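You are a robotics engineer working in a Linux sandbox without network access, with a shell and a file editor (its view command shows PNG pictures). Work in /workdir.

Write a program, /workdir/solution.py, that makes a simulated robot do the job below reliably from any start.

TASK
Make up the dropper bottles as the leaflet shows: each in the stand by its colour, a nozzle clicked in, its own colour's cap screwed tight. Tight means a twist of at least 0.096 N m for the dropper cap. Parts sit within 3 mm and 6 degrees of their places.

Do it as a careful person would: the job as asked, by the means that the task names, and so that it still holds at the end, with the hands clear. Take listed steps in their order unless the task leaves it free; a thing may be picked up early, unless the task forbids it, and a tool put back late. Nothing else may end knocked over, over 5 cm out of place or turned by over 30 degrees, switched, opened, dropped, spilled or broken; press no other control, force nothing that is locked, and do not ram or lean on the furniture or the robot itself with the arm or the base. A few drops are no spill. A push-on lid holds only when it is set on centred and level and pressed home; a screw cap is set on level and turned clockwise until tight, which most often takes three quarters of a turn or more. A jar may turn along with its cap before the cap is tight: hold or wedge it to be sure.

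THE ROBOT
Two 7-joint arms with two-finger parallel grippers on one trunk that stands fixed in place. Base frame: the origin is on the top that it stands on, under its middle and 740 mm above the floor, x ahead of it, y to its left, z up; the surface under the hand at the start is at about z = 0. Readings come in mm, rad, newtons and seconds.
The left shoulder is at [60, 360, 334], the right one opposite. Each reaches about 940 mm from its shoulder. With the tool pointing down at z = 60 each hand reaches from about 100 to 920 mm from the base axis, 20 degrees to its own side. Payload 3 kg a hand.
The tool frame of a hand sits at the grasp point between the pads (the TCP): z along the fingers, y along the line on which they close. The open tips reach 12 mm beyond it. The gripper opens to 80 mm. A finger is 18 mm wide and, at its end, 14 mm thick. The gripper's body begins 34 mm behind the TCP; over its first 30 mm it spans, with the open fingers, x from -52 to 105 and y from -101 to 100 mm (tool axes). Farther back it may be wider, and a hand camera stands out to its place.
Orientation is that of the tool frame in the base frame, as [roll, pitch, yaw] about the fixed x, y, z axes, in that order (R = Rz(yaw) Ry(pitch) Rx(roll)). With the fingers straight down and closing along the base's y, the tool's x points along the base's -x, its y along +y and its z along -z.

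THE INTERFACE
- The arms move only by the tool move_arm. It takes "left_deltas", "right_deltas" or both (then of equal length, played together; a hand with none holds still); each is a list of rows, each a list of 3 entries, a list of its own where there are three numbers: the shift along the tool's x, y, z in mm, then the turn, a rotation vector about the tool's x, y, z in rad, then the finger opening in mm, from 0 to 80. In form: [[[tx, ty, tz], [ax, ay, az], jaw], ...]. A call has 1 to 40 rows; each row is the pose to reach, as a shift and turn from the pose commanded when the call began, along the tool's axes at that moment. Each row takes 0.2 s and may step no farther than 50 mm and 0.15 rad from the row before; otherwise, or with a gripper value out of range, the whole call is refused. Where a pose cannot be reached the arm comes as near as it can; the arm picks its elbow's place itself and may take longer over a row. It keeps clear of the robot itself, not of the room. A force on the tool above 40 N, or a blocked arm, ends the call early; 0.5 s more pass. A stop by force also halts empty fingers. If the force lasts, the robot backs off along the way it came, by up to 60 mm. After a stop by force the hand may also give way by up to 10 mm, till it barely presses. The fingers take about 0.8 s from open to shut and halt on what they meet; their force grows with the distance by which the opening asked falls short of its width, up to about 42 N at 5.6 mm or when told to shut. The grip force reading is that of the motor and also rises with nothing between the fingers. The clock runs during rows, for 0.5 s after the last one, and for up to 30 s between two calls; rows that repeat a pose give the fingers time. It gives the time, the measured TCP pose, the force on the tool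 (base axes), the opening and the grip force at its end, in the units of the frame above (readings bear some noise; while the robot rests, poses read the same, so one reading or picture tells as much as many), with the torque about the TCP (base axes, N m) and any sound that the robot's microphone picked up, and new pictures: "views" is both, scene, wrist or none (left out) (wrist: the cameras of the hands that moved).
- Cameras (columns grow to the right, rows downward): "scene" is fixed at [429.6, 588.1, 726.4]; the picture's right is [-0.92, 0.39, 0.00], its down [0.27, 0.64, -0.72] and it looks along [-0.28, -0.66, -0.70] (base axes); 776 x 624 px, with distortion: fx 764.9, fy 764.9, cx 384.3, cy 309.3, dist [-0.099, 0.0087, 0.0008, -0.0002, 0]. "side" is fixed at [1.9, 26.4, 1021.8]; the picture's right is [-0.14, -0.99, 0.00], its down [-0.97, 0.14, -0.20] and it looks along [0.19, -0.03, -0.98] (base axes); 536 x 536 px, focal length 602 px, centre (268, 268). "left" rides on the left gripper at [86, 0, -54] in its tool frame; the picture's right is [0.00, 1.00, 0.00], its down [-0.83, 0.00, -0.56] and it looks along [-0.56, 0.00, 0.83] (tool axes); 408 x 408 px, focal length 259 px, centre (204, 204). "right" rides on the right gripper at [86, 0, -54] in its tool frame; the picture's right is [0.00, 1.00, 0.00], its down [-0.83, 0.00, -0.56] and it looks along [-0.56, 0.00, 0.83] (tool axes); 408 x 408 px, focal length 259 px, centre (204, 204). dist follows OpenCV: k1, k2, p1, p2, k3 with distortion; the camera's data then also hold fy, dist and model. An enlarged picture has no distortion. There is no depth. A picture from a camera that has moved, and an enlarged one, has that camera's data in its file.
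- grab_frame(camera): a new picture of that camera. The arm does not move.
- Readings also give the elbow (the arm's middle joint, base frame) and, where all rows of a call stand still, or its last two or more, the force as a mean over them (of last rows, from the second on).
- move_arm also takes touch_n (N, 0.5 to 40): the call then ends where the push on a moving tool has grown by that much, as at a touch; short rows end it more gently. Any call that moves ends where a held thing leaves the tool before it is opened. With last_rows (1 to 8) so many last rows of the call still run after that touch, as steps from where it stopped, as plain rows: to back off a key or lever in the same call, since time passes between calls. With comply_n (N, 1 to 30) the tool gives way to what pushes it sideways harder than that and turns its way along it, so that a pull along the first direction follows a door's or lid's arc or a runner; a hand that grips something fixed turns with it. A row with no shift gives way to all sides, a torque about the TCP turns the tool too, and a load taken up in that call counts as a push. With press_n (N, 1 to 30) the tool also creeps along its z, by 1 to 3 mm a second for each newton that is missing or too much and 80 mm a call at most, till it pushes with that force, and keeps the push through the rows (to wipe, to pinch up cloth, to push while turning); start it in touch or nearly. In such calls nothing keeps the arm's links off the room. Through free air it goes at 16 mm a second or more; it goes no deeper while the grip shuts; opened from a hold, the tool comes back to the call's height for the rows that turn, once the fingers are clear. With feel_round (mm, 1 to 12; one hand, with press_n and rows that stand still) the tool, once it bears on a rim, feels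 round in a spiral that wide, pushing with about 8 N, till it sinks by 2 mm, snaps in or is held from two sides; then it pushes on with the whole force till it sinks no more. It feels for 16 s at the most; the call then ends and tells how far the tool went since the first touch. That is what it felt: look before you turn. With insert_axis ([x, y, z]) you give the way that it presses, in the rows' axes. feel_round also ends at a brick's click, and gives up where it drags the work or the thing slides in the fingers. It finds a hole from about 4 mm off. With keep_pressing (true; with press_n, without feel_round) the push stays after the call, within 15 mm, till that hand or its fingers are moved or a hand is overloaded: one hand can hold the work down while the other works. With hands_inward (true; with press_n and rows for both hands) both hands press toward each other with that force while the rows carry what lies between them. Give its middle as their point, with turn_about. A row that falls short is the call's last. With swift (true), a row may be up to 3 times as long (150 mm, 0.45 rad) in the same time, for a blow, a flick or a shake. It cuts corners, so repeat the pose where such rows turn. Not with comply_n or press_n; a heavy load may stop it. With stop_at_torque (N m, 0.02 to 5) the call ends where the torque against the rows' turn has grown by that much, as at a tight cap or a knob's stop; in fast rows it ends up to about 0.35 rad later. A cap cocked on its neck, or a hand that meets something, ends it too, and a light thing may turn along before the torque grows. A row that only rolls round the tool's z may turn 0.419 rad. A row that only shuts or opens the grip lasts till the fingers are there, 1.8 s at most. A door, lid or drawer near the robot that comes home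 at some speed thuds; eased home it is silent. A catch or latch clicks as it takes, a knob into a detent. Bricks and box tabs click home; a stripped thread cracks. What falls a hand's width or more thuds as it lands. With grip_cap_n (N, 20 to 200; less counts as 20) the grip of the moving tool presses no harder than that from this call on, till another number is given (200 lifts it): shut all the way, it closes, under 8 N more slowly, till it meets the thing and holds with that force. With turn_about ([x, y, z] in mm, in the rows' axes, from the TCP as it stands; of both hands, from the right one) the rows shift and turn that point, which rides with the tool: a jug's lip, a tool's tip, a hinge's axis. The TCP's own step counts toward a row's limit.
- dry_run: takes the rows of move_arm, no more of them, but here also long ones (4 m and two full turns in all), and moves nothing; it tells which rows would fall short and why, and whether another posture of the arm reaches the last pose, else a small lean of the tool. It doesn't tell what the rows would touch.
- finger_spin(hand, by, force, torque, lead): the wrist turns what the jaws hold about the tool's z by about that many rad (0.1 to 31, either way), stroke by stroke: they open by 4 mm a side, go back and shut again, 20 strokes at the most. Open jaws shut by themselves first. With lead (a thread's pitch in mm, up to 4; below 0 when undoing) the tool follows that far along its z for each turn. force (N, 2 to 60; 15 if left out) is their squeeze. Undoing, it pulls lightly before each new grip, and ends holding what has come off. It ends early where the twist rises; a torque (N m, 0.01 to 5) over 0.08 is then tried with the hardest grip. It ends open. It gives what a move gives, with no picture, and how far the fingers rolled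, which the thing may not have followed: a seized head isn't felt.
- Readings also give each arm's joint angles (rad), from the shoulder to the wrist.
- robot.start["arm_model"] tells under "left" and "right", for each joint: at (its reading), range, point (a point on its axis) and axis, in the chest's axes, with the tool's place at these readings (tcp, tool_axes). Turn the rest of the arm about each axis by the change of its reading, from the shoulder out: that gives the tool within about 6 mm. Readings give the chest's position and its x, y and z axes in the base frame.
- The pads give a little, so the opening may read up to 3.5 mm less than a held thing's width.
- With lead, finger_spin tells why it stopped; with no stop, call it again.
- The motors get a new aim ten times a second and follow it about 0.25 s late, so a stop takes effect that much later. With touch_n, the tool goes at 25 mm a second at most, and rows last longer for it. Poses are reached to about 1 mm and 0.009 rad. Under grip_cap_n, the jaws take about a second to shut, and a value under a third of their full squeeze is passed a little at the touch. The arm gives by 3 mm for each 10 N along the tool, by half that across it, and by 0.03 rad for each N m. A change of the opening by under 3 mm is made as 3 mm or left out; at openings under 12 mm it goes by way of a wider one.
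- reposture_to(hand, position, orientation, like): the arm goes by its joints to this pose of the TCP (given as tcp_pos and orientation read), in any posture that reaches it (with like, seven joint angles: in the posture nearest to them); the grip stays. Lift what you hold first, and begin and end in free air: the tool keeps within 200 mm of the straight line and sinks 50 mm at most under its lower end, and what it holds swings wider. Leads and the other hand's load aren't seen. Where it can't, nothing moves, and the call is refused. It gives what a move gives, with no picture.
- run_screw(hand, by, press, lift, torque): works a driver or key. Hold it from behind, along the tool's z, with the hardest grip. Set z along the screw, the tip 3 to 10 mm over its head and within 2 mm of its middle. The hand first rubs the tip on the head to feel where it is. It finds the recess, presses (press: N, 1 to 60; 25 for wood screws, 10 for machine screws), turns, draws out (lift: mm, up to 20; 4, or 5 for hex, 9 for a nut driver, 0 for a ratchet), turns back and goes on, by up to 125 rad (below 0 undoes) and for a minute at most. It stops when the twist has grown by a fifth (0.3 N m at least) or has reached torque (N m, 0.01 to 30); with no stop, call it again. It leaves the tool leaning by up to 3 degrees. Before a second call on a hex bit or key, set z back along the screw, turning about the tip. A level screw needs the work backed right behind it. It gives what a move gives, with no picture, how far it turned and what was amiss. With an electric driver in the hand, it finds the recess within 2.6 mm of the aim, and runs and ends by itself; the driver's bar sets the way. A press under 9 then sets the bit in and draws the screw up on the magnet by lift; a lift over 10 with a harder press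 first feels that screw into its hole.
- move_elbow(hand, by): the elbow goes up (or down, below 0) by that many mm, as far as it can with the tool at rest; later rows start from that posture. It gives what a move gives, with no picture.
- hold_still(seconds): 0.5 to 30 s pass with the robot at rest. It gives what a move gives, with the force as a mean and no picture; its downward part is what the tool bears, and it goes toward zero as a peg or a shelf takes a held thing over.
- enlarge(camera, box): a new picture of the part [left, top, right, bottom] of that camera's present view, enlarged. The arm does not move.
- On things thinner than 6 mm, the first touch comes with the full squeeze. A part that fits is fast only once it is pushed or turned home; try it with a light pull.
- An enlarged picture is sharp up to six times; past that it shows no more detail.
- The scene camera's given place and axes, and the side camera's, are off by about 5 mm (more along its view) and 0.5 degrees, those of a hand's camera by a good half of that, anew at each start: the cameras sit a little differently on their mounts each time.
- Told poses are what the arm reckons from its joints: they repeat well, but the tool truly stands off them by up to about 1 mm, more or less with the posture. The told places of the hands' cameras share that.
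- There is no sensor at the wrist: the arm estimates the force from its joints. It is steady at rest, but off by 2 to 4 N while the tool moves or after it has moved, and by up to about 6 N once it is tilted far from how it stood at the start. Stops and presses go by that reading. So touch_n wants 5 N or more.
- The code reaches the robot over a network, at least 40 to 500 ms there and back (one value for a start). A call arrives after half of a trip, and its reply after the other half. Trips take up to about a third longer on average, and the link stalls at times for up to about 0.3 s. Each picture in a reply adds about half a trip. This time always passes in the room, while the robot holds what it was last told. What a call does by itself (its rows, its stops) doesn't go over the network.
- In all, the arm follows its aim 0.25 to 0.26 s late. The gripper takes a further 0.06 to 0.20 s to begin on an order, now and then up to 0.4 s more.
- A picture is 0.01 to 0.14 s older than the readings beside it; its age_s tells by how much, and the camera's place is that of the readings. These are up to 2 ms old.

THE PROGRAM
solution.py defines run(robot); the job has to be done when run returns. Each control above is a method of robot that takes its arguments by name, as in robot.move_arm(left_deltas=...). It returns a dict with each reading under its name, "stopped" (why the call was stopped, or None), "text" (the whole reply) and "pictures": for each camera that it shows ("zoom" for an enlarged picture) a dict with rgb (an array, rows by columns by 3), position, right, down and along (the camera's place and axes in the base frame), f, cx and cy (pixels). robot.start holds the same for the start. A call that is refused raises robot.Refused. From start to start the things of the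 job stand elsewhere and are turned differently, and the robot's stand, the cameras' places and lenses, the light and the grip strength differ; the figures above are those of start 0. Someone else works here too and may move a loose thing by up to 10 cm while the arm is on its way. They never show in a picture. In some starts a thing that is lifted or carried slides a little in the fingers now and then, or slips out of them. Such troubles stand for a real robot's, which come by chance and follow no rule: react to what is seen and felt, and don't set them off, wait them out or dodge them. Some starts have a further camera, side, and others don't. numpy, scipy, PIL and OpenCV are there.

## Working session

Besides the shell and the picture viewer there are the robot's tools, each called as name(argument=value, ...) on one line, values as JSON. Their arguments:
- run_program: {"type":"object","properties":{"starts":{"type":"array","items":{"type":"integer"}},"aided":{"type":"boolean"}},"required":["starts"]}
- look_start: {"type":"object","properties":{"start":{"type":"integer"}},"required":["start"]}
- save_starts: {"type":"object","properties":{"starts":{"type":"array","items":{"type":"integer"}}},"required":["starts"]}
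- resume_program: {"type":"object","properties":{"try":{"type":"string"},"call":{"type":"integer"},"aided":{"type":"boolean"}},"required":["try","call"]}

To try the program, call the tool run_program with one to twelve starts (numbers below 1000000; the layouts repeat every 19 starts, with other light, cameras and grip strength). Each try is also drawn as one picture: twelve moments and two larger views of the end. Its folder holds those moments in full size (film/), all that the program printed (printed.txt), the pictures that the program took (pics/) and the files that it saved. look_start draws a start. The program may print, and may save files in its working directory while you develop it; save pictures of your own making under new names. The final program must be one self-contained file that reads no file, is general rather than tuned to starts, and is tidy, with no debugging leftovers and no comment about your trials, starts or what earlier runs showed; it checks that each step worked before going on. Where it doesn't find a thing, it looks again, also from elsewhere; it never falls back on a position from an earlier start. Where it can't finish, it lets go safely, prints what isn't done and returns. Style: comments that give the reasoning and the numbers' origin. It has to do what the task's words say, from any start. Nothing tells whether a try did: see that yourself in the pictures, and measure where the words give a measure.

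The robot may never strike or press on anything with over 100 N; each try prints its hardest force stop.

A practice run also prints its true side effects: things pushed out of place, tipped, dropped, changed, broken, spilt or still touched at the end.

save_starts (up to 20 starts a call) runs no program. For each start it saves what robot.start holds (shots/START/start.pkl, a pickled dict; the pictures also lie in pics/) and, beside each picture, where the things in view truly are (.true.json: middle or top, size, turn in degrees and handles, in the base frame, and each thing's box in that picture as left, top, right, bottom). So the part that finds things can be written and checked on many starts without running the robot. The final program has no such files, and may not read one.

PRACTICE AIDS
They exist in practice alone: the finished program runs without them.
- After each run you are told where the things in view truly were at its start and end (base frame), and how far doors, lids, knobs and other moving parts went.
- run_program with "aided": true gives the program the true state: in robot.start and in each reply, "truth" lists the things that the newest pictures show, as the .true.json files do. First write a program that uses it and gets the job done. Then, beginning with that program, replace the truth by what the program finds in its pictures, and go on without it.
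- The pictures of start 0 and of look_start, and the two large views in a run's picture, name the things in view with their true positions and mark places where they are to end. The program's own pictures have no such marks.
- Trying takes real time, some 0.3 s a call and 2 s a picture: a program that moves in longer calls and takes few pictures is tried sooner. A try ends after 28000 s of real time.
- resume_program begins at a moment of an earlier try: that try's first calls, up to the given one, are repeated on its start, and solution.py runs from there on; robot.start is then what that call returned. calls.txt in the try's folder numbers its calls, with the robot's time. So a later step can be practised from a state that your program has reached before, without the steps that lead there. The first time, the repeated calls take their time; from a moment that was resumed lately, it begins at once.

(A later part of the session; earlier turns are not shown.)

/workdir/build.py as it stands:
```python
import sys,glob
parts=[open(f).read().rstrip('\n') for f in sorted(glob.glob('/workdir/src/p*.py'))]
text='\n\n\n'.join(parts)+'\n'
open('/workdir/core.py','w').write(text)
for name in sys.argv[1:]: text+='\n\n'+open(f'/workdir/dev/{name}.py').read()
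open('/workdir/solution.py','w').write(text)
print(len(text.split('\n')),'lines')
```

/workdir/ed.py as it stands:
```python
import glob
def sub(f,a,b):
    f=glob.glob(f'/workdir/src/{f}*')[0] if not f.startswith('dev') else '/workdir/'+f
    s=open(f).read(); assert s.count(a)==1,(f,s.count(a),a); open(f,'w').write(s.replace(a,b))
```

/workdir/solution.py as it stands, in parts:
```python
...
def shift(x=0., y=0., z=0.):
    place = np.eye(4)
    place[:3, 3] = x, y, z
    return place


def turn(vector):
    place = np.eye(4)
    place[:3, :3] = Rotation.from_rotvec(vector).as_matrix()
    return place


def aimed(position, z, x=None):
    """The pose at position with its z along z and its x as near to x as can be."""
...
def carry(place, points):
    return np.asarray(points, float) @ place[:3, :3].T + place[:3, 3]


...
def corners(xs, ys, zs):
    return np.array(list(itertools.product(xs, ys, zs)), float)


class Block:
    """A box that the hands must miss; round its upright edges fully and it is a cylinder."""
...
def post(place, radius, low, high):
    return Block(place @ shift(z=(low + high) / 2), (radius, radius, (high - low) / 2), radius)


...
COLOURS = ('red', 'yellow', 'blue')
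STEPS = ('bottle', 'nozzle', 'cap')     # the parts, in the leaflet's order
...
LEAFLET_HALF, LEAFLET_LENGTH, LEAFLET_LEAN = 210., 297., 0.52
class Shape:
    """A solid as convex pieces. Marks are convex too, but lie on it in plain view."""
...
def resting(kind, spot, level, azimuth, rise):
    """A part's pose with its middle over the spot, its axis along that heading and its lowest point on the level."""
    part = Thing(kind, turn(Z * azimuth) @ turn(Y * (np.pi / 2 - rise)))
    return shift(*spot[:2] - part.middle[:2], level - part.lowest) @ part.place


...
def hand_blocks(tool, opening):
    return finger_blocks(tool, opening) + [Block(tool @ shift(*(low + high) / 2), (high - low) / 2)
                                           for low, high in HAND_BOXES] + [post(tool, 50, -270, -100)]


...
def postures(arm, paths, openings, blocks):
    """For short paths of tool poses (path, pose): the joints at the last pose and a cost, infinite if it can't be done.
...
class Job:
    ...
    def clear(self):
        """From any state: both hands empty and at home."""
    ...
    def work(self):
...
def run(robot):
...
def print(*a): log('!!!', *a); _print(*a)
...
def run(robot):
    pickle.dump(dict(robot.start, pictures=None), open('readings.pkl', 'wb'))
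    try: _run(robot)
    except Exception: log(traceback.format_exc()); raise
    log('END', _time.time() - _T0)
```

```bash
cd /workdir && cat src/p5*.py
```

```text
# ---------------------------------------------------------------- finding things on the table

CELL = 3.       # side of a cell in the plan of the table
MATCH = 0.55    # the least score of a part: true ones reach 0.6 to 0.95, chance likenesses seldom 0.5
PLAN = np.stack(np.meshgrid(np.arange(0, 760, CELL), np.arange(-660, 661, CELL), [0.], indexing='ij'), -1)[:, :, 0]


def plans(views, colour, height):
    """Each view's likeness map laid on the plan at that height; masked where the view does not show it."""
    layers = []
    for view in views:
        pixels = view.project(PLAN + (0, 0, height))
        layers.append(np.ma.array(sample(cv2.blur(view.likeness(colour), (5, 5)), pixels), mask=~view.shows(pixels)))
    return np.ma.stack(layers)


def oblong(plan, half, angles):
    """Where an oblong with these half sides stands out most from a rim round it: the contrast, and its pose."""
    reach = int(np.hypot(*half) / CELL) + 8
    cells = CELL * corners(*[np.arange(-reach, reach + 1)] * 2, [0]).reshape(2 * reach + 1, -1, 3)
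    best = -1, None
    for angle in angles:
        distance = Block(turn(Z * angle), (*half, 1000)).distance(cells)
        inner, rim = (distance < -2) & (distance > -16), (distance > 3) & (distance < 15)
        scores = cv2.filter2D(plan.astype(np.float32), -1, inner / inner.sum() - rim / rim.sum())
        if scores.max() > best[0]:
            best = scores.max(), shift(*PLAN.reshape(-1, 3)[scores.argmax()]) @ turn(Z * angle)
    return best


def covered(blocks, margin):
    """The cells of the plan that lie under these blocks or within the margin of them."""
    cells = np.zeros(PLAN.shape[:2], bool)
    for block in blocks:
        cells |= block.distance(PLAN + (0, 0, block.place[2, 3])) < margin
    return cells


def peaks(plan, free, count):
    """The plan's clearest spots of a part's size among the free cells. Stripes of 57 mm or more are none."""
    plan = cv2.GaussianBlur(plan.astype(np.float32), (0, 0), 4 / CELL)
    plan = plan - np.maximum(*(cv2.morphologyEx(plan, cv2.MORPH_OPEN, np.ones(line)) for line in ((1, 25), (25, 1))))
    tops = (plan == cv2.dilate(plan, np.ones((9, 9)))) & (plan > 0.12) & free
    return PLAN[tops][np.argsort(-plan[tops])[:count]]


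class Clutter:
    """Whatever else is not bare table, as columns as high as the storage box (159 mm); used like a block."""
    HEIGHT = 165.

    def __init__(self, views, known):
        """known: the cells of things that are accounted for. Patches under 57 mm wide are left out: they are parts."""
        lid = plans(views, 'blue', self.HEIGHT - 15).min(0)
        unseen = np.ma.getmaskarray(lid) & (PLAN[..., 0] > 400)
        cells = ((plans(views, 'any', 0).min(0).filled(1) > 0.4) & ~known | unseen).astype(np.uint8)
        cells = cv2.morphologyEx(cells, cv2.MORPH_OPEN, cv2.getStructuringElement(cv2.MORPH_ELLIPSE, (19, 19)))
        # The table shows through the box's walls, so the box counts by the outline of its lid, glare and all.
        lid = cv2.dilate((lid.filled(0) > 0.2).astype(np.uint8), np.ones((5, 5)))
        for patch in cv2.findContours(lid, cv2.RETR_EXTERNAL, cv2.CHAIN_APPROX_SIMPLE)[0]:
            if cv2.contourArea(cv2.convexHull(patch)) > (80 / CELL) ** 2:
                cv2.fillConvexPoly(cells, cv2.convexHull(patch), 1)
        self.distances = CELL * cv2.distanceTransform(1 - cells, cv2.DIST_L2, 5)

    def distance(self, points):
        cells = np.round((points[..., :2] - PLAN[0, 0, :2]) / CELL).astype(int).clip(0, np.array(PLAN.shape[:2]) - 1)
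        return np.hypot(self.distances[cells[..., 0], cells[..., 1]], np.maximum(points[..., 2] - self.HEIGHT, 0))


def find_leaflet(views):
    """The leaflet, from the strip of table that it hides. It faces the robot; the blue lid is no part of it."""
    plan = (plans(views, 'any', 0) - plans(views, 'blue', 0)).min(0).filled(0) * (np.abs(PLAN[..., 1]) < 540)
    contrast, place = oblong(plan, (100, LEAFLET_HALF), np.radians(np.arange(-24, 25, 1.5)))
    if contrast < 0.3:
        raise Trouble('the leaflet is not to be seen')
    place, _ = fit(views, LEAFLET, place @ shift(-100), reach=12)
    return Thing('leaflet', fit(views, LEAFLET, place, reach=4)[0])


def tints(views, points):
    """For each colour, how much of it the views show at these points."""
    shown = [(view, view.project(points)[view.shows(view.project(points))]) for view in views]
    return np.array([np.concatenate([[0]] + [sample(view.likeness(colour), pixels) for view, pixels in shown
                                             if len(pixels)]).mean() for colour in COLOURS])


def find_stand(views, free, known=None):
    """The stand, and the colours of its dots along its x. Its oblong fits two ways round; the dots tell which."""
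    plan = (plans(views, 'any', STAND_HEIGHT) - plans(views, 'wood', STAND_HEIGHT)).min(0).filled(0) * free
    contrast, place = oblong(plan, STAND_HALF, np.radians(np.arange(0, 180, 3)))
    ways = []
    for way in (place, place @ turn(Z * np.pi)):
        way, _ = fit(views, STAND, way, reach=6)
        dots = np.array([tints(views, carry(way, ring(4, STAND_HEIGHT) + (k * PITCH, DOT_Y, 0))) for k in (-1, 0, 1)])
        ways += [(dots[range(3), [COLOURS.index(colour) for colour in order]].min(), order, way)
                 for order in ([known] if known else itertools.permutations(COLOURS))]
    tint, order, place = max(ways, key=first)
    if contrast < 0.4 or tint < 0.15:
        raise Trouble('the stand with its three dots is not to be seen')
    return Thing('stand', fit(views, STAND, place)[0]), order


def find_holder(views, free):
    contrast, place = oblong(plans(views, 'wood', HOLDER_HEIGHT).mean(0).filled(0) * free, HOLDER_HALF,
                             np.radians(np.arange(0, 180, 4)))
    return Thing('holder', fit(views, HOLDER, place, reach=5)[0]) if contrast > 0.4 else None


def attitudes(kind, spot, things, fallen):
    """The ways in which a part may rest near a spot: lists of poses, each with whether it leans.

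    Small parts may lean on the stand or the holder; one that has fallen may lean on anything.
    """
    around, up = np.arange(24) * np.pi / 12, np.pi / 2
    gaps = [(thing.blocks()[0].distance(np.r_[spot[:2], 8]), thing) for thing in things if thing.kind not in STEPS]
    levels = [round(2 * thing.middle[2]) for gap, thing in gaps if gap < 0] + [0] * all(gap > -12 for gap, _ in gaps)
    ways = []
    for level in levels:
        turns = {'bottle': ((around[:6], up), (around, 0)), 'cap': ((around[:12], 0), ([0], up)),
                 'nozzle': ((around, NOZZLE_RISE), ([0], up))}[kind]
        ways += [([resting(kind, spot, level, azimuth, rise) for azimuth in azimuths], False) for azimuths, rise in turns]
    if kind == 'nozzle' and HOLDER_HEIGHT in levels:
        ways[1] = [resting(kind, spot, HOLDER_HEIGHT - PLUG_LENGTH, 0, up)], False      # its plug in a hole
    if kind == 'bottle' and STAND_HEIGHT in levels:
        ways.append(([resting(kind, spot, POCKET_FLOOR, azimuth, up) for azimuth in around[:6]], False))
    if fallen or any(-12 < gap < SHAPES[kind].radius for gap, _ in gaps):
        rises = (-0.5, -0.2, 0.2, 0.5, 1.1) if kind == 'bottle' else (-0.7, 0.2, 0.6)
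        ways += [([resting(kind, spot, level, azimuth, rise) for azimuth in around], True)
                 for rise in rises for level in (levels if fallen else [0])]
    return ways


def spread_of(thing):
    """How far a resting part may be off its guessed pose: x, y, z and the turns about them."""
    if thing.leans:
        return 30, 30, 5, 0.4, 0.4, 1
    return 30, 30, 0.3, 0.005, 0.005, float(thing.kind == 'bottle' or abs(thing.axis[2]) < 0.9)


def matches(view, thing, places, radius):
    """A part's best matches in the view, by area. A bottle's labels and neck are white, but so may be what is behind."""
    maps = [view.likeness(thing.colour or ('bright' if thing.middle[2] > STAND_HEIGHT else 'white'))]
    if thing.kind == 'bottle':
        maps.append(np.maximum(maps[0], view.likeness('white')))
    return max((sweep(view, likeness, thing.shape, places, radius) for likeness in maps), key=lambda found: found[0][0])


def seen_in(views, thing, blocks):
    """The views that show most of a part, those that look most steeply on it first."""
    points = thing.points[::13]
    good = [view for view in views if (view.shows(view.project(points)) & ~view.hidden(points, blocks)).mean() > 0.7]
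    return sorted(good, key=lambda view: -unit(view.eye - thing.middle)[2])


def score(views, thing, blocks):
    """From 0 to 1, the mean of how well a part's area and its outline match the views."""
    area = np.mean([matches(view, thing, [thing.place], 0)[0][0] for view in views])
    return (area + support(views, thing.shape, thing.place, blocks)) / 2


def refit(views, thing, blocks):
    """A resting part fitted anew. One that was taken to lean, but turns out to lie flat, is laid flat."""
    place, _ = fit(views, thing.shape, thing.place, spread_of(thing), 4, blocks)
    thing = Thing(thing.kind, place, thing.colour, thing.leans)
    flat = thing.laid_flat()
    if thing.leans and angle_between(flat.axis, thing.axis) < 0.12 and abs(flat.middle[2] - thing.middle[2]) < 2:
        return refit(views, flat, blocks)
    return thing


def identify(views, kind, colour, spot, things, radius=14, fallen=False):
    """The best score of such a part near the spot, and the part. Leaning is rare, so it has to match better."""
    blocks = blocks_of(things)
    best = 0, None
    for places, leans in attitudes(kind, spot, things, fallen):
        if leans and best[0] > 0.8:
            break
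        guess = Thing(kind, places[0], colour, leans)
        shown = seen_in(views, guess, blocks if not leans else ())[:3]
        for match, place in matches(shown[0], guess, places, radius)[:2] if shown else ():
            if match > 0.3:
                thing = refit(shown, Thing(kind, place, colour, leans), blocks)
                upright = thing.axis[2] > 0.99      # only so can it be within another thing: in a hole or a pocket
                if upright or clearance(thing.points[None], blocks)[0] > -3:
                    best = max(best, (score(shown, thing, blocks) - 0.04 * thing.leans, thing), key=first)
    return best


def right_way_round(views, cap):
    """A cap's pose with its z toward the closed end: inside its rim the open end is darker by a fifth or more."""
    votes = 0
    for view, end in itertools.product(views, (-1, 1)):
        rim, bore = (view.project(carry(cap.place, ring(radius, end * CAP_HALF))) for radius in (11, 4))
        facing = end * cap.axis @ unit(view.eye - cap.middle - end * CAP_HALF * cap.axis)
        if facing > 0.15 and view.shows(rim).all():
            rim, bore = (np.log(np.median(sample(view.rgb, pixels).max(1)) + 8.) for pixels in (rim, bore))
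            votes -= end * facing ** 2 * np.clip(rim - bore - 0.2, -0.2, 0.2)
    return cap.place @ turn(Y * np.pi) if votes < 0 else cap.place


def find_parts(views, free, things, wanted, level=0, fallen=False):
    """The loose parts on a level: for each (kind, colour) in wanted the best match that overlaps no other part."""
    found, known = [], [thing for thing in things if thing.kind in STEPS]
    solid = plans(views, 'any', level + 14).min(0).filled(0)
    for colour in COLOURS:
        for spot in peaks(solid * plans(views, colour, level + 14).mean(0).filled(0), free, 4):
            found += [identify(views, kind, colour, spot, things, fallen=fallen) for kind in ('bottle', 'cap')
                      if (kind, colour) in wanted]
    if ('nozzle', None) in wanted:
        layers = [plans(views, 'bright' if level else 'white', level + height) for height in (8, 22)]
        white = np.max([layer.mean(0).filled(0) for layer in layers], 0)
        free = free & ~covered(blocks_of(known + [thing for match, thing in found if match > MATCH]), 4)
        found += [identify(views, 'nozzle', None, spot, things, fallen=fallen) for spot in peaks(white, free, 12)]
    parts, wanted = [], list(wanted)
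    for match, thing in sorted(found, key=first, reverse=True):
        if (match > MATCH and (thing.kind, thing.colour) in wanted
                and all(block.distance(thing.middle) > 3 for block in blocks_of(known + parts))):
            wanted.remove((thing.kind, thing.colour))
            if thing.kind == 'cap':
                thing.place = right_way_round(views, thing)
            parts.append(thing)
    return parts


# Height of each part's origin over the table when it is in place. A tight cap's rim is 12.8 mm under the mouth.
MOUTH = POCKET_FLOOR + BOTTLE_HEIGHT
SEAT_HEIGHT = {'bottle': POCKET_FLOOR, 'nozzle': MOUTH, 'cap': MOUTH - 12.8 + CAP_HALF}
# The robot's mast, which leans back, with its foot and bracket; and the mounting plates of the arms.
ROBOT = [post(shift(z=100) @ turn(-0.15 * Y), 24, 0, 1000), post(shift(), 54, 0, 75), Block(shift(-20, 0, 86), (96, 31, 19)),
         Block(shift(20, 360), (85, 98, 25), 30), Block(shift(20, -360), (85, 98, 25), 30)]


class Table:
    """What is where, and how many of the steps each colour has had."""

    def __init__(self):
        self.leaflet = self.clutter = self.stand = self.holder = self.dots = self.free = None
        self.parts, self.bumps = [], []
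        self.stage = dict.fromkeys(COLOURS, 0)

    @property
    def fixtures(self):
        return [thing for thing in (self.stand, self.holder) if thing]

    def seat(self, kind, colour):
        return self.stand.place @ shift((self.dots.index(colour) - 1) * PITCH, POCKET_Y, SEAT_HEIGHT[kind])

    def things(self, *but):
        """All things on the table, but for these and for those in the pockets of these colours."""
        fitted = [Thing(kind, self.seat(kind, colour), colour) for colour in COLOURS if colour not in but
                  for kind in STEPS[:self.stage[colour]]]
        return [thing for thing in self.fixtures + fitted + self.parts if thing not in but]

    def blocks(self, *but):
        """A wall stands 45 mm or more behind the leaflet. Until that is found, it counts from as near as it can be."""
        seen = [self.clutter] + blocks_of([self.leaflet] + self.things(*but)) if self.leaflet else []
        wall = self.leaflet.place[0, 3] + 215 if self.leaflet else 620
        return ROBOT + self.bumps + seen + [Block(shift(wall + 500), (500, 2000, 2000))]

    def filled(self, kind):
        """The table as it will be when all parts of that kind are in place, without the loose parts."""
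        table = copy.copy(self)
        table.parts, table.stage = [], {colour: max(done, STEPS.index(kind) + 1) for colour, done in self.stage.items()}
        return table

    def takers(self, part):
        """The colours that still need this part."""
        return [colour for colour in COLOURS if part.colour in (colour, None) and part.kind in STEPS[self.stage[colour]:]]

    def wanted(self):
        return [(kind, None if kind == 'nozzle' else colour) for colour in COLOURS for kind in STEPS[self.stage[colour]:]]

    def missing(self):
        """The parts that are still needed, but have not been found."""
        return list(Counter(self.wanted()) - Counter((part.kind, part.colour) for part in self.parts))

    def read(self, views):
        """Take everything anew from views of the whole table."""
        leaflet = find_leaflet(views)
        behind = covered([Block(leaflet.place @ shift(200), (200, LEAFLET_HALF, 1))], 8)
        robot = covered(ROBOT[1:] + BASES, 4)
        free = ~behind & ~robot & (PLAN[..., 0] < leaflet.place[0, 3] + 200)
        self.stand, self.dots = find_stand(views, free, self.dots)
        self.holder = find_holder(views, free)
        self.leaflet, self.clutter = leaflet, Clutter(views, behind | robot | covered(blocks_of(self.fixtures), 8))
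        self.free = free & (self.clutter.distances > 9) & ~covered(self.stand.blocks(), 2)
        before, self.parts = self.parts, []
        self.parts = find_parts(views, self.free, self.things(), self.wanted())
        for k, part in enumerate(self.parts):   # what has not moved keeps its pose, which may come from a closer look
            for old in before:
                along = part.axis @ old.axis
                if (str(old) == str(part) and np.linalg.norm(old.middle - part.middle) < 2.5
                        and (abs(along) if part.kind == 'cap' else along) > 0.99):
                    self.parts[k] = old

    def search(self, views):
        """Look for missing parts where they may have fallen: on the stand, or leaning on other things."""
        for level, free in ((STAND_HEIGHT, covered(self.stand.blocks(), 2)), (0, self.free)):
            self.parts += find_parts(views, free, self.things(), self.missing(), level, True)
```

```bash
cd /workdir && cat src/p6*.py; python build.py; awk 'length>120{print FILENAME": "FNR": "length}' src/p*.py
```

```text
# ---------------------------------------------------------------- planning

STANDOFF = 90.      # a straight approach along the fingers begins this far back
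SKIM = 1.           # the fingertips stay this far over what a part lies on
LIFT = 40.          # enough to clear the stand, the holder and whatever lies beside the part
# A part is put in by a grasp from the top along its axis: the TCP's height in the part's frame, and the width there.
# The fingertips end 0.8 mm over the nozzle's flange, and 16 mm over the stand for a bottle. A cap's top edge is kept
# well within the pads, 1.5 mm behind the TCP: near their upper end, 8 mm behind it, the edge can catch on a pad.
TOP_GRASP = {'nozzle': (FLANGE_HEIGHT + TIP + 0.8, 2 * NOZZLE_RADIUS), 'cap': (CAP_HALF - 1.5, 2 * CAP_RADIUS),
             'bottle': (50., 2 * BOTTLE_HALF)}
# A lying nozzle or cap is taken by its lower end, 1 mm under its origin, to leave the top to the other hand:
# how deep the fingers reach beside its axis, the width there, and the slants that keep the hands apart.
END_GRASP = {'nozzle': (6, 2 * PLUG_RADIUS, (0, -0.27)), 'cap': (12, 2 * CAP_RADIUS, (0, -0.25, -0.45))}
# How far over its seat a part hovers, so that it does not hide the seat, and where it is about to go in.
HOVER = {'bottle': 70., 'nozzle': 35., 'cap': 60.}
ENTRY = {'bottle': 27., 'nozzle': 13., 'cap': 17.}

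# use: 'fit' if the part can be put in with this grasp, 'give' if it can be handed over, 'move' if only set down again.
# hold: the tool's pose in the part's frame. Costs have no unit; at 5 or so a thing is only just possible.
Grasp = namedtuple('Grasp', 'use hold width opening cost')
Way = namedtuple('Way', 'cost arm grasp joints')
DIRECT, ANY = ('fit', 'give'), ('fit', 'give', 'move')


def top_hold(kind, roll=0., pitch=0.):
    return shift(z=TOP_GRASP[kind][0]) @ turn(Z * roll) @ turn(Y * (np.pi + pitch))


def rolls(kind):
    return np.linspace(0, 2 * np.pi, 4 if kind == 'bottle' else 24, endpoint=False)


def pinch(part, height, skew, lean, aside=0.):
    """A hold over that point of a part's axis, with the fingers across the axis but for the skew, and leaning.

    The TCP stays 4 mm short of the axis, and farther if the fingertips would come too near what the part lies on.
    """
    tool = shift(*carry(part.place, (0, 0, height))) @ turn(Z * (part.azimuth + skew))
    tool = tool @ shift(aside) @ turn(Y * (np.pi + lean))
    tips = tool[2, 3] + TIP * tool[2, 2] - FINGER_HALF * abs(tool[2, 0])
    level = max(part.lowest, 0) + (part.lowest > 3)         # a top other than the table's is less well known
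    return inverse(part.place) @ tool @ shift(z=min((tips - level - SKIM) / abs(tool[2, 2]), -4))


def direct_grasps(part):
    """The grasps of a resting part that lead on to its seat: use, hold, width and cost."""
    kind, rise = part.kind, np.arcsin(np.clip(part.axis[2], -1, 1))
    if kind == 'bottle':
        # Nothing is pressed or turned, so the hand may slant as far as it clears the table beside an upright bottle:
        # 0.75 rad with the camera below, 1.25 with it above. These two take a lying bottle too.
        for roll, pitch in itertools.product(rolls(kind), np.arange(-3, 6) * 0.25):
            hold = top_hold(kind, roll, pitch)
            yield 'fit', hold, 2 * BOTTLE_HALF, 2 * abs(pitch) + 2 * angle_between((part.place @ hold)[:3, 2], -Z)
        # The neck of an upright bottle can be taken from any side, with the fingers just over the shoulder.
        for roll, pitch in itertools.product(np.arange(18) * np.pi / 9, (0, 0.5, 0.8, 1.1, 1.3) if rise > 1.4 else ()):
            yield 'fit', shift(z=26 + 2 * (pitch > 0)) @ top_hold(kind, roll, pitch), 2 * NECK_RADIUS, 4 + 2 * pitch
    elif rise > 1.1:
        for roll in rolls(kind):
            yield 'fit', top_hold(kind, roll), TOP_GRASP[kind][1], 0
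    elif rise < -1.1 and kind == 'cap':
        for roll in rolls(kind):
            yield 'give', turn(Y * np.pi) @ top_hold(kind, roll), 2 * CAP_RADIUS, 0
    elif not part.leans:
        depth, width, slants = END_GRASP[kind]
        for slant in slants:
            height = -1 - FINGER_HALF / np.cos(slant) - depth * abs(np.tan(slant))
            yield 'give', pinch(part, height, 0, slant - rise), width, 6 * abs(slant)


def moving_grasps(part):
    """To get a part out of a tight spot, it may be pinched across or lengthwise, or within 0.27 rad of that.

    A nozzle, and whatever stands upright, may be pinched from any side.
    """
    if part.kind == 'bottle' and part.axis[2] > 0.9:
        return
    points = np.vstack([np.linspace(piece[:-48], piece[48:], 12).reshape(-1, 3)[::2] for piece in part.shape.pieces])
    skews = [skew for skew in np.arange(48) * np.pi / 24
             if part.kind == 'nozzle' or abs(part.axis[2]) > 0.9 or abs(np.sin(2 * skew)) < 0.52]
    leans = [sign * lean for lean in (0.1, 0.2, 0.3, 0.45, 0.6, 0.8) for sign in (-1, 1)] + [0]
    height = FLANGE_HEIGHT if part.kind == 'nozzle' else part.shape.middle[2]
    wall = 2 * (BOTTLE_HALF - PAINT_HALF) * (part.kind == 'bottle')
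    for skew, lean, aside in itertools.product(skews, leans, (-5, 0, 5)):
        hold = pinch(part, height, skew, lean, aside)
        x, y, _ = carry(inverse(hold), points).T
        y = y[np.abs(x) < FINGER_HALF + 1.5]
        if len(y) and np.ptp(y) < 60:
            cost = 3 * abs(np.sin(skew)) + abs(np.sin(2 * skew)) + 2 * abs(lean) + abs(aside) / 8
            yield 'move', hold @ shift(y=y.min() + np.ptp(y) / 2), np.ptp(y) + wall, cost


def grasps(part, uses):
    """All grasps for these uses, whether or not there is room: with 6 mm of play a side, or with 3 if need be."""
    found = itertools.chain(direct_grasps(part), moving_grasps(part) if 'move' in uses else ())
    return [Grasp(use, hold, width, width + play, cost + extra)
            for use, hold, width, cost in found if use in uses for play, extra in ((12, 0), (6, 1.5))]


def as_set_down(part, grasp):
    """A part that is held by its top is set down upright, any other as it rested."""
    return part.set_upright() if grasp.use == 'fit' else part


def hand_room(tools, openings, blocks):
    """Room round the fingers, which may skim the table, and round the rest of the hand.

    The robot's own guard halts a hand 6 to 30 mm from an arm's base, so the room there counts half.
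    """
    fingers, hand = placed(tools, finger_points(openings)), placed(tools, HAND_POINTS)
    return (np.where(fingers[..., 2].min(1) > SKIM / 2, clearance(fingers, blocks + BASES), -1),
            np.min([clearance(hand, blocks), clearance(hand, BASES) / 2, hand[..., 2].min(1)], 0))


def arm_room(arm, joints, blocks):
    balls, radii = arm.chain.balls(joints)
    return np.minimum(clearance(balls, blocks, radii), (balls[..., 2] - radii).min(1))


def postures(arm, paths, openings, blocks):
    """For short paths of tool poses (path, pose): the joints at the last pose and a cost, infinite if it can't be done.

    The fingers need 1.5 mm, since they go where things were measured closely; hand and arm need 4 mm.
    """
    paths = np.asarray(paths)
    openings = np.broadcast_to(openings, len(paths))
    joints, costs, strain = np.zeros((len(paths), 7)), np.zeros(len(paths)), np.zeros(len(paths))
    for tools in paths.swapaxes(0, 1):
        alive = np.isfinite(costs)
        if alive.any():
            fingers, hand = hand_room(tools[alive], openings[alive], blocks)
            tight = 6 * (1 - np.minimum(fingers, 6) / 6) + 4 * (1 - np.minimum(hand, 16) / 16)
            costs[alive] = np.where((fingers > 1.5) & (hand > 4), np.maximum(costs[alive], tight), np.inf)
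    for step, tools in enumerate(paths.swapaxes(0, 1)):
        alive = np.isfinite(costs)
        if alive.any():
            joints[alive], reached = arm.chain.solve(tools[alive], joints[alive] if step else None)
            spare = np.minimum(joints - arm.chain.low, arm.chain.high - joints).min(1)[alive]
            strain[alive] = np.maximum(strain[alive], 5 * (1 - spare / 0.35))
            costs[alive] += np.where(reached & (spare > 0.08) & (arm_room(arm, joints[alive], blocks) > 4), 0, np.inf)
    return joints, costs + strain


def approach_path(tool):
    return [tool, shift(z=LIFT) @ tool, tool @ shift(z=-20), tool @ shift(z=-50), tool @ shift(z=-STANDOFF)]


def ways_to_take(arm, part, options, blocks):
    """Those of the grasps that the arm has room for, each with its posture at the standoff."""
    if not options:
        return []
    joints, costs = postures(arm, [approach_path(part.place @ grasp.hold) for grasp in options],
                             [grasp.opening for grasp in options], blocks)
    return [Way(cost + grasp.cost + 0.2 * np.abs(posture - arm.home).max(), arm, grasp, posture)
            for grasp, posture, cost in zip(options, joints, costs) if np.isfinite(cost)]


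def way_to_seat(arm, kind, hold, seat, blocks):
    """The best turn of a part about its seat's axis: the cost, the turn and the posture in which it hovers."""
    turns = np.array([turn(Z * roll) for roll in rolls(kind)])
    paths = [[tool, tool @ shift(z=-60), shift(z=ENTRY[kind]) @ tool, shift(z=HOVER[kind]) @ tool]
             for tool in seat @ turns @ hold]
    joints, costs = postures(arm, paths, TOP_GRASP[kind][1] + 14, blocks)
    # A cap is to be turned a long way clockwise. Otherwise the less the last joint moves the better.
    costs += 0.1 * (arm.chain.roll_left(joints)[0] if kind == 'cap' else np.abs(joints[:, 6] - arm.joints[6]))
    return min(zip(costs, turns, joints), key=first)


def free_roll(arm, blocks):
    """How far the open hand can roll back and forth about its z, within the last joint's range and clear of things."""
    spans = []
    for sign, spare in zip((-1, 1), arm.chain.roll_left(arm.joints)):
        angles = np.arange(0, max(spare - 0.3, 0.01), 0.1)
        fingers, hand = hand_room([arm.tool @ turn(Z * sign * angle) for angle in angles], [44] * len(angles), blocks)
        spans.append(angles[max(np.cumprod((fingers > 1.5) & (hand > 6)).sum() - 1, 0)])
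    return spans


def meeting(giver, taker, near, blocks):
    """Where to hand the giver's load over: both postures and the taker's hold.

    The hands lean toward each other by the same angle. Low is best, since a part that slips then does not roll far.
    """
    part, hold = giver.load
    behind = -hold[:3, 2]
    rise = np.pi / 2 - angle_between(behind, Z) / 2
    end_on = behind[2] < -0.9
    side = np.arctan2(*hold[1::-1, 0] if end_on else behind[1::-1])     # this side of the part is turned up
    # Crossed fingers straighten a nozzle both ways; thicker parts leave room only for parallel ones.
    crossings = (np.pi / 2, -np.pi / 2) if part.kind == 'nozzle' or end_on else (0,)
    places = np.array([aimed(spot, heading(taker.side * np.pi / 2 + skew, rise), Z) @ turn(-Z * side)
                       for spot in corners((270, 330, 390), np.arange(-280, 281, 70), (110, 160, 230, 320))
                       for skew in (-0.5, 0, 0.5)])
    tools = places @ hold
    giving, costs = postures(giver, np.stack([tools @ shift(z=-60), tools], 1), giver.opening + 10, blocks + [taker.base])
    costs += places[:, 2, 3] / 25 + sum(np.linalg.norm(places[:, :2, 3] - spot[:2], axis=1) for spot in near) / 150
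    best = np.argsort(costs)[:80]
    options = []
    for grasp in (top_hold(part.kind, side + crossing) for crossing in crossings):
        tools = places[best] @ grasp
        taking, more = postures(taker, np.stack([tools, tools @ shift(z=-STANDOFF)], 1), TOP_GRASP[part.kind][1] + 12,
                                blocks + [giver.base])
        more += tools[:, 0, 0] < -0.5       # a camera that faces the robot has no pale leaflet behind the part
        options += zip(costs[best] + more, giving[best], taking, itertools.repeat(grasp))
    cost, *found = min(options, key=first)
    if not np.isfinite(cost):
        raise Trouble(f'there is no room to hand the {part} over')
    return found


def ways_to_put(arm, part, hold, opening, blocks):
    """Free places for a part as it now rests, roomy and near ones first: its pose there, and the posture over it."""
    spots = corners(np.arange(220, 461, 40), np.arange(-360, 361, 40), [10])
    low, high = (clearance(spots[:, None] + (0, 0, z), blocks, enough=150.) for z in (0, 60))
    costs = np.maximum(70 - low, 0) / 8 + (150 - high) / 20 + np.linalg.norm(spots - part.middle, axis=1) / 150
    costs += (190 - clearance(spots[:, None], BASES, enough=190.)) / 10     # nearer, the robot's guard may halt the arm
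    level = shift(-part.middle[0], -part.middle[1], -part.lowest) @ part.place
    level = shift(z=max(SKIM - placed([level @ hold], finger_points(opening))[..., 2].min(), 0)) @ level
    for spot in spots[low > 45][np.argsort(costs[low > 45])][:20]:
        places = [shift(*spot[:2]) @ turn(Z * angle) @ level for angle in np.arange(8) * np.pi / 4]
        paths = [np.roll(approach_path(place @ hold), -2, 0) for place in places]      # ends over the place
        joints, strain = postures(arm, paths, opening, blocks)
        yield from ((places[k], joints[k]) for k in np.argsort(strain) if strain[k] < 4)


def leg(arm, start, end, upright):
    """Postures and tool poses on the way by the joints, in steps that fit a row. upright: an axis to keep vertical."""
    count = int((np.abs(end - start) / ([0.055] * 4 + [0.13] * 3)).sum()) + 2
    joints = np.linspace(start, end, count)
    tools = arm.chain.forward(joints)[0]
    if upright is not None:
        for tool in tools:
            tool[:3, :3] = turn(np.cross(tool[:3, :3] @ upright, Z))[:3, :3] @ tool[:3, :3]
    return joints, tools


def route(arm, goal, blocks):
    """The lowest way to a posture that keeps 25 mm of room, or near its ends as much as those have.

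    Gives its legs, and whether the load is to be kept upright on them.
    """
    ends = np.array([arm.joints, goal])
    tools = arm.chain.forward(ends)[0]
    load, upright = np.zeros((1, 3)), None
    if arm.load:
        part, hold = arm.load
        load = carry(inverse(hold), np.vstack(part.shape.pieces)[::5])
        if part.kind == 'bottle' and min((tool @ inverse(hold))[2, 2] for tool in tools) > 0.95:
            upright = inverse(hold)[:3, 2]      # an open bottle is carried level
    options = []
    bends = [*itertools.product((0, 0.25, 0.5), (False, True)), (None, False)]
    for back, (arch, cut), height in itertools.product((0, STANDOFF), bends, (0, 130, 180, 250, 340)):
        # At either end the hand may first go back along its fingers, and up to that height.
        outer = tools @ shift(z=-back)
        outer[:, 2, 3] = np.maximum(outer[:, 2, 3], height)
        raised, reached = arm.chain.solve(outer, ends)
        used = reached & (outer[:, 2, 3] > tools[:, 2, 3] + 10)
        if height and not used.any():
            continue
        # Between them the way swings wide, unless it is cut short. It may arch, with the shoulder leaning back,
        # or lead by the home posture.
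        middle = np.where(used[:, None], raised, ends).mean(0)
        if cut:
            chord = arm.chain.forward(middle[None])[0]
            chord[0, :2, 3] = outer[:, :2, 3].mean(0)
            middle = arm.chain.solve(chord, middle)[0][0]
        vias = [arm.home] if arch is None else [middle - arch * np.eye(7)[1]] if arch or cut else []
        stops = [ends[0], *raised[:1][used[:1]], *vias, *raised[1:][used[1:]], goal]
        legs = [leg(arm, start, end, upright) for start, end in zip(stops, stops[1:])]
        joints, poses = (np.concatenate(column) for column in zip(*legs))
        points = placed(poses, np.vstack([finger_points(arm.opening)[0], HAND_POINTS, load]))
        room = np.min([clearance(points, blocks + BASES), points[..., 2].min(1), arm_room(arm, joints, blocks)], 0)
        gone = np.r_[0, np.cumsum(np.linalg.norm(np.diff(points, axis=0), axis=2).max(1))]
        slack = (room - np.minimum(25, np.minimum(room[0] + gone / 8, room[-1] + (gone[-1] - gone) / 8) - 3)).min()
        if slack >= 0:
            return legs, upright is not None
        if room.min() > min(room[0], room[-1], 8) - 1:
            options.append((slack, legs))
    if not options:
        raise Changed(f'there is no free way for the {arm.name} arm')
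    return max(options, key=first)[1], upright is not None
2121 lines
src/p2_shapes.py: 45: 126
src/p4_arm.py: 178: 122
src/p5_find.py: 120: 122
src/p5_find.py: 140: 121
src/p5_find.py: 228: 125
src/p5_find.py: 267: 122
src/p5_find.py: 270: 122
src/p6_plan.py: 194: 122
src/p7_job.py: 181: 123
src/p7_job.py: 378: 121
```

```bash
cd /workdir && cat > /tmp/e2.py <<'E'
from ed import sub
sub('p2', '''LEAFLET = Shape([carry(turn(Y * LEAFLET_LEAN), corners([0], (-LEAFLET_HALF, LEAFLET_HALF), (0, LEAFLET_LENGTH)) - (4, 0, 0))])
''', '''LEAFLET = Shape([carry(turn(Y * LEAFLET_LEAN), corners([-4], (-LEAFLET_HALF, LEAFLET_HALF), (0, LEAFLET_LENGTH)))])
''')
sub('p4', '''        return [self.base, post(aimed(shoulder, axes[0, 1]), 62, -130, 130)] + links + hand_blocks(tools[0], self.opening)
''', '''        links.append(post(aimed(shoulder, axes[0, 1]), 62, -130, 130))
        return [self.base] + links + hand_blocks(tools[0], self.opening)
''')
sub('p5', '''        ways += [([resting(kind, spot, level, azimuth, rise) for azimuth in azimuths], False) for azimuths, rise in turns]
''', '''        ways += [([resting(kind, spot, level, azimuth, rise) for azimuth in azimuths], False)
                 for azimuths, rise in turns]
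''')
sub('p5', '''    """A part's best matches in the view, by area. A bottle's labels and neck are white, but so may be what is behind."""
''', '''    """A part's best matches in the view, by area. A bottle's labels and neck are white, as may be what is behind."""
''')
sub('p5', '''ROBOT = [post(shift(z=100) @ turn(-0.15 * Y), 24, 0, 1000), post(shift(), 54, 0, 75), Block(shift(-20, 0, 86), (96, 31, 19)),
         Block(shift(20, 360), (85, 98, 25), 30), Block(shift(20, -360), (85, 98, 25), 30)]
''', '''ROBOT = [post(shift(z=100) @ turn(-0.15 * Y), 24, 0, 1000), post(shift(), 54, 0, 75),
         Block(shift(-20, 0, 86), (96, 31, 19)), *(Block(shift(20, y), (85, 98, 25), 30) for y in (360, -360))]
''')
sub('p5', '''        return [colour for colour in COLOURS if part.colour in (colour, None) and part.kind in STEPS[self.stage[colour]:]]

    def wanted(self):
        return [(kind, None if kind == 'nozzle' else colour) for colour in COLOURS for kind in STEPS[self.stage[colour]:]]
''', '''        return [colour for colour in COLOURS if part.colour in (colour, None) and part.kind in self.due(colour)]

    def due(self, colour):
        """The steps that this colour has not had yet."""
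        return STEPS[self.stage[colour]:]

    def wanted(self):
        return [(kind, None if kind == 'nozzle' else colour) for colour in COLOURS for kind in self.due(colour)]
''')
sub('p6', '''    giving, costs = postures(giver, np.stack([tools @ shift(z=-60), tools], 1), giver.opening + 10, blocks + [taker.base])
''', '''    giving, costs = postures(giver, np.stack([tools @ shift(z=-60), tools], 1), giver.opening + 10,
                             blocks + [taker.base])
''')
sub('p7', '''        starts = [(shift(*ahead * view.camera[:2, 1], z) @ seat, 0) for z in range(0, over + 1, 4) for ahead in (0, -2, 2)]
''', '''        starts = [(shift(*ahead * view.camera[:2, 1], z) @ seat, 0)
                  for z in range(0, over + 1, 4) for ahead in (0, -2, 2)]
''')
sub('p7', '''            for way in sorted((way for arm in self.arms for way in [w for w in ways if w.arm is arm][:17:8]), key=first):
''', '''            # Ways of nearly the same cost are nearly alike, so each arm's first, ninth and seventeenth are tried.
            chosen = [way for arm in self.arms for way in [way for way in ways if way.arm is arm][:17:8]]
            for way in sorted(chosen, key=first):
''')
sub('p7', '''def run(robot):
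    job = Job(robot)
    attempts = Counter()        # by the number of parts that are left
    while job.table.wanted() and attempts[len(job.table.wanted())] < 8:
        attempts[len(job.table.wanted())] += 1
        try:
            job.work()
        except Trouble as trouble:
            print(f'{trouble}; looking again')
    for _ in range(3):
        try:
            job.clear()
            break
        except Trouble as trouble:
            print(trouble)
    left = [f'{colour} {kind}' for colour in COLOURS for kind in STEPS[job.table.stage[colour]:]]
''', '''def run(robot):
    """Work until all is done, or until eight attempts in a row have not got one part further."""
    job = Job(robot)
    setbacks = Trouble, robot.Refused, ValueError, cv2.error    # the last two: a picture with nothing to fit to
    attempts = Counter()        # by the number of parts that are left
    while job.table.wanted() and attempts[len(job.table.wanted())] < 8:
        attempts[len(job.table.wanted())] += 1
        try:
            job.work()
        except setbacks as setback:
            print(f'{setback}; looking again')
    for _ in range(3):
        try:
            job.clear()
            break
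        except setbacks as setback:
            print(setback)
    left = [f'{colour} {kind}' for colour in COLOURS for kind in job.table.due(colour)]
''')
E
PYTHONPATH=.:$PYTHONPATH python /tmp/e2.py && python build.py && awk 'length>120{print FILENAME": "FNR": "length}' src/p*.py; python -m pyflakes solution.py 2>&1 | head; grep -n -i -E "start [0-9]|trial|practice|debug|earlier run|truth|open\(" solution.py | head; (timeout 400 python -u t_mock.py q 24 2>&1 | tail -8)
```

```text
2133 lines
python3.13: No module named pyflakes
== 24 ok 33 
   nozzle[426. -48.] r:move/17/1.8 >>>>>PUT[ 420. -320.] 
```

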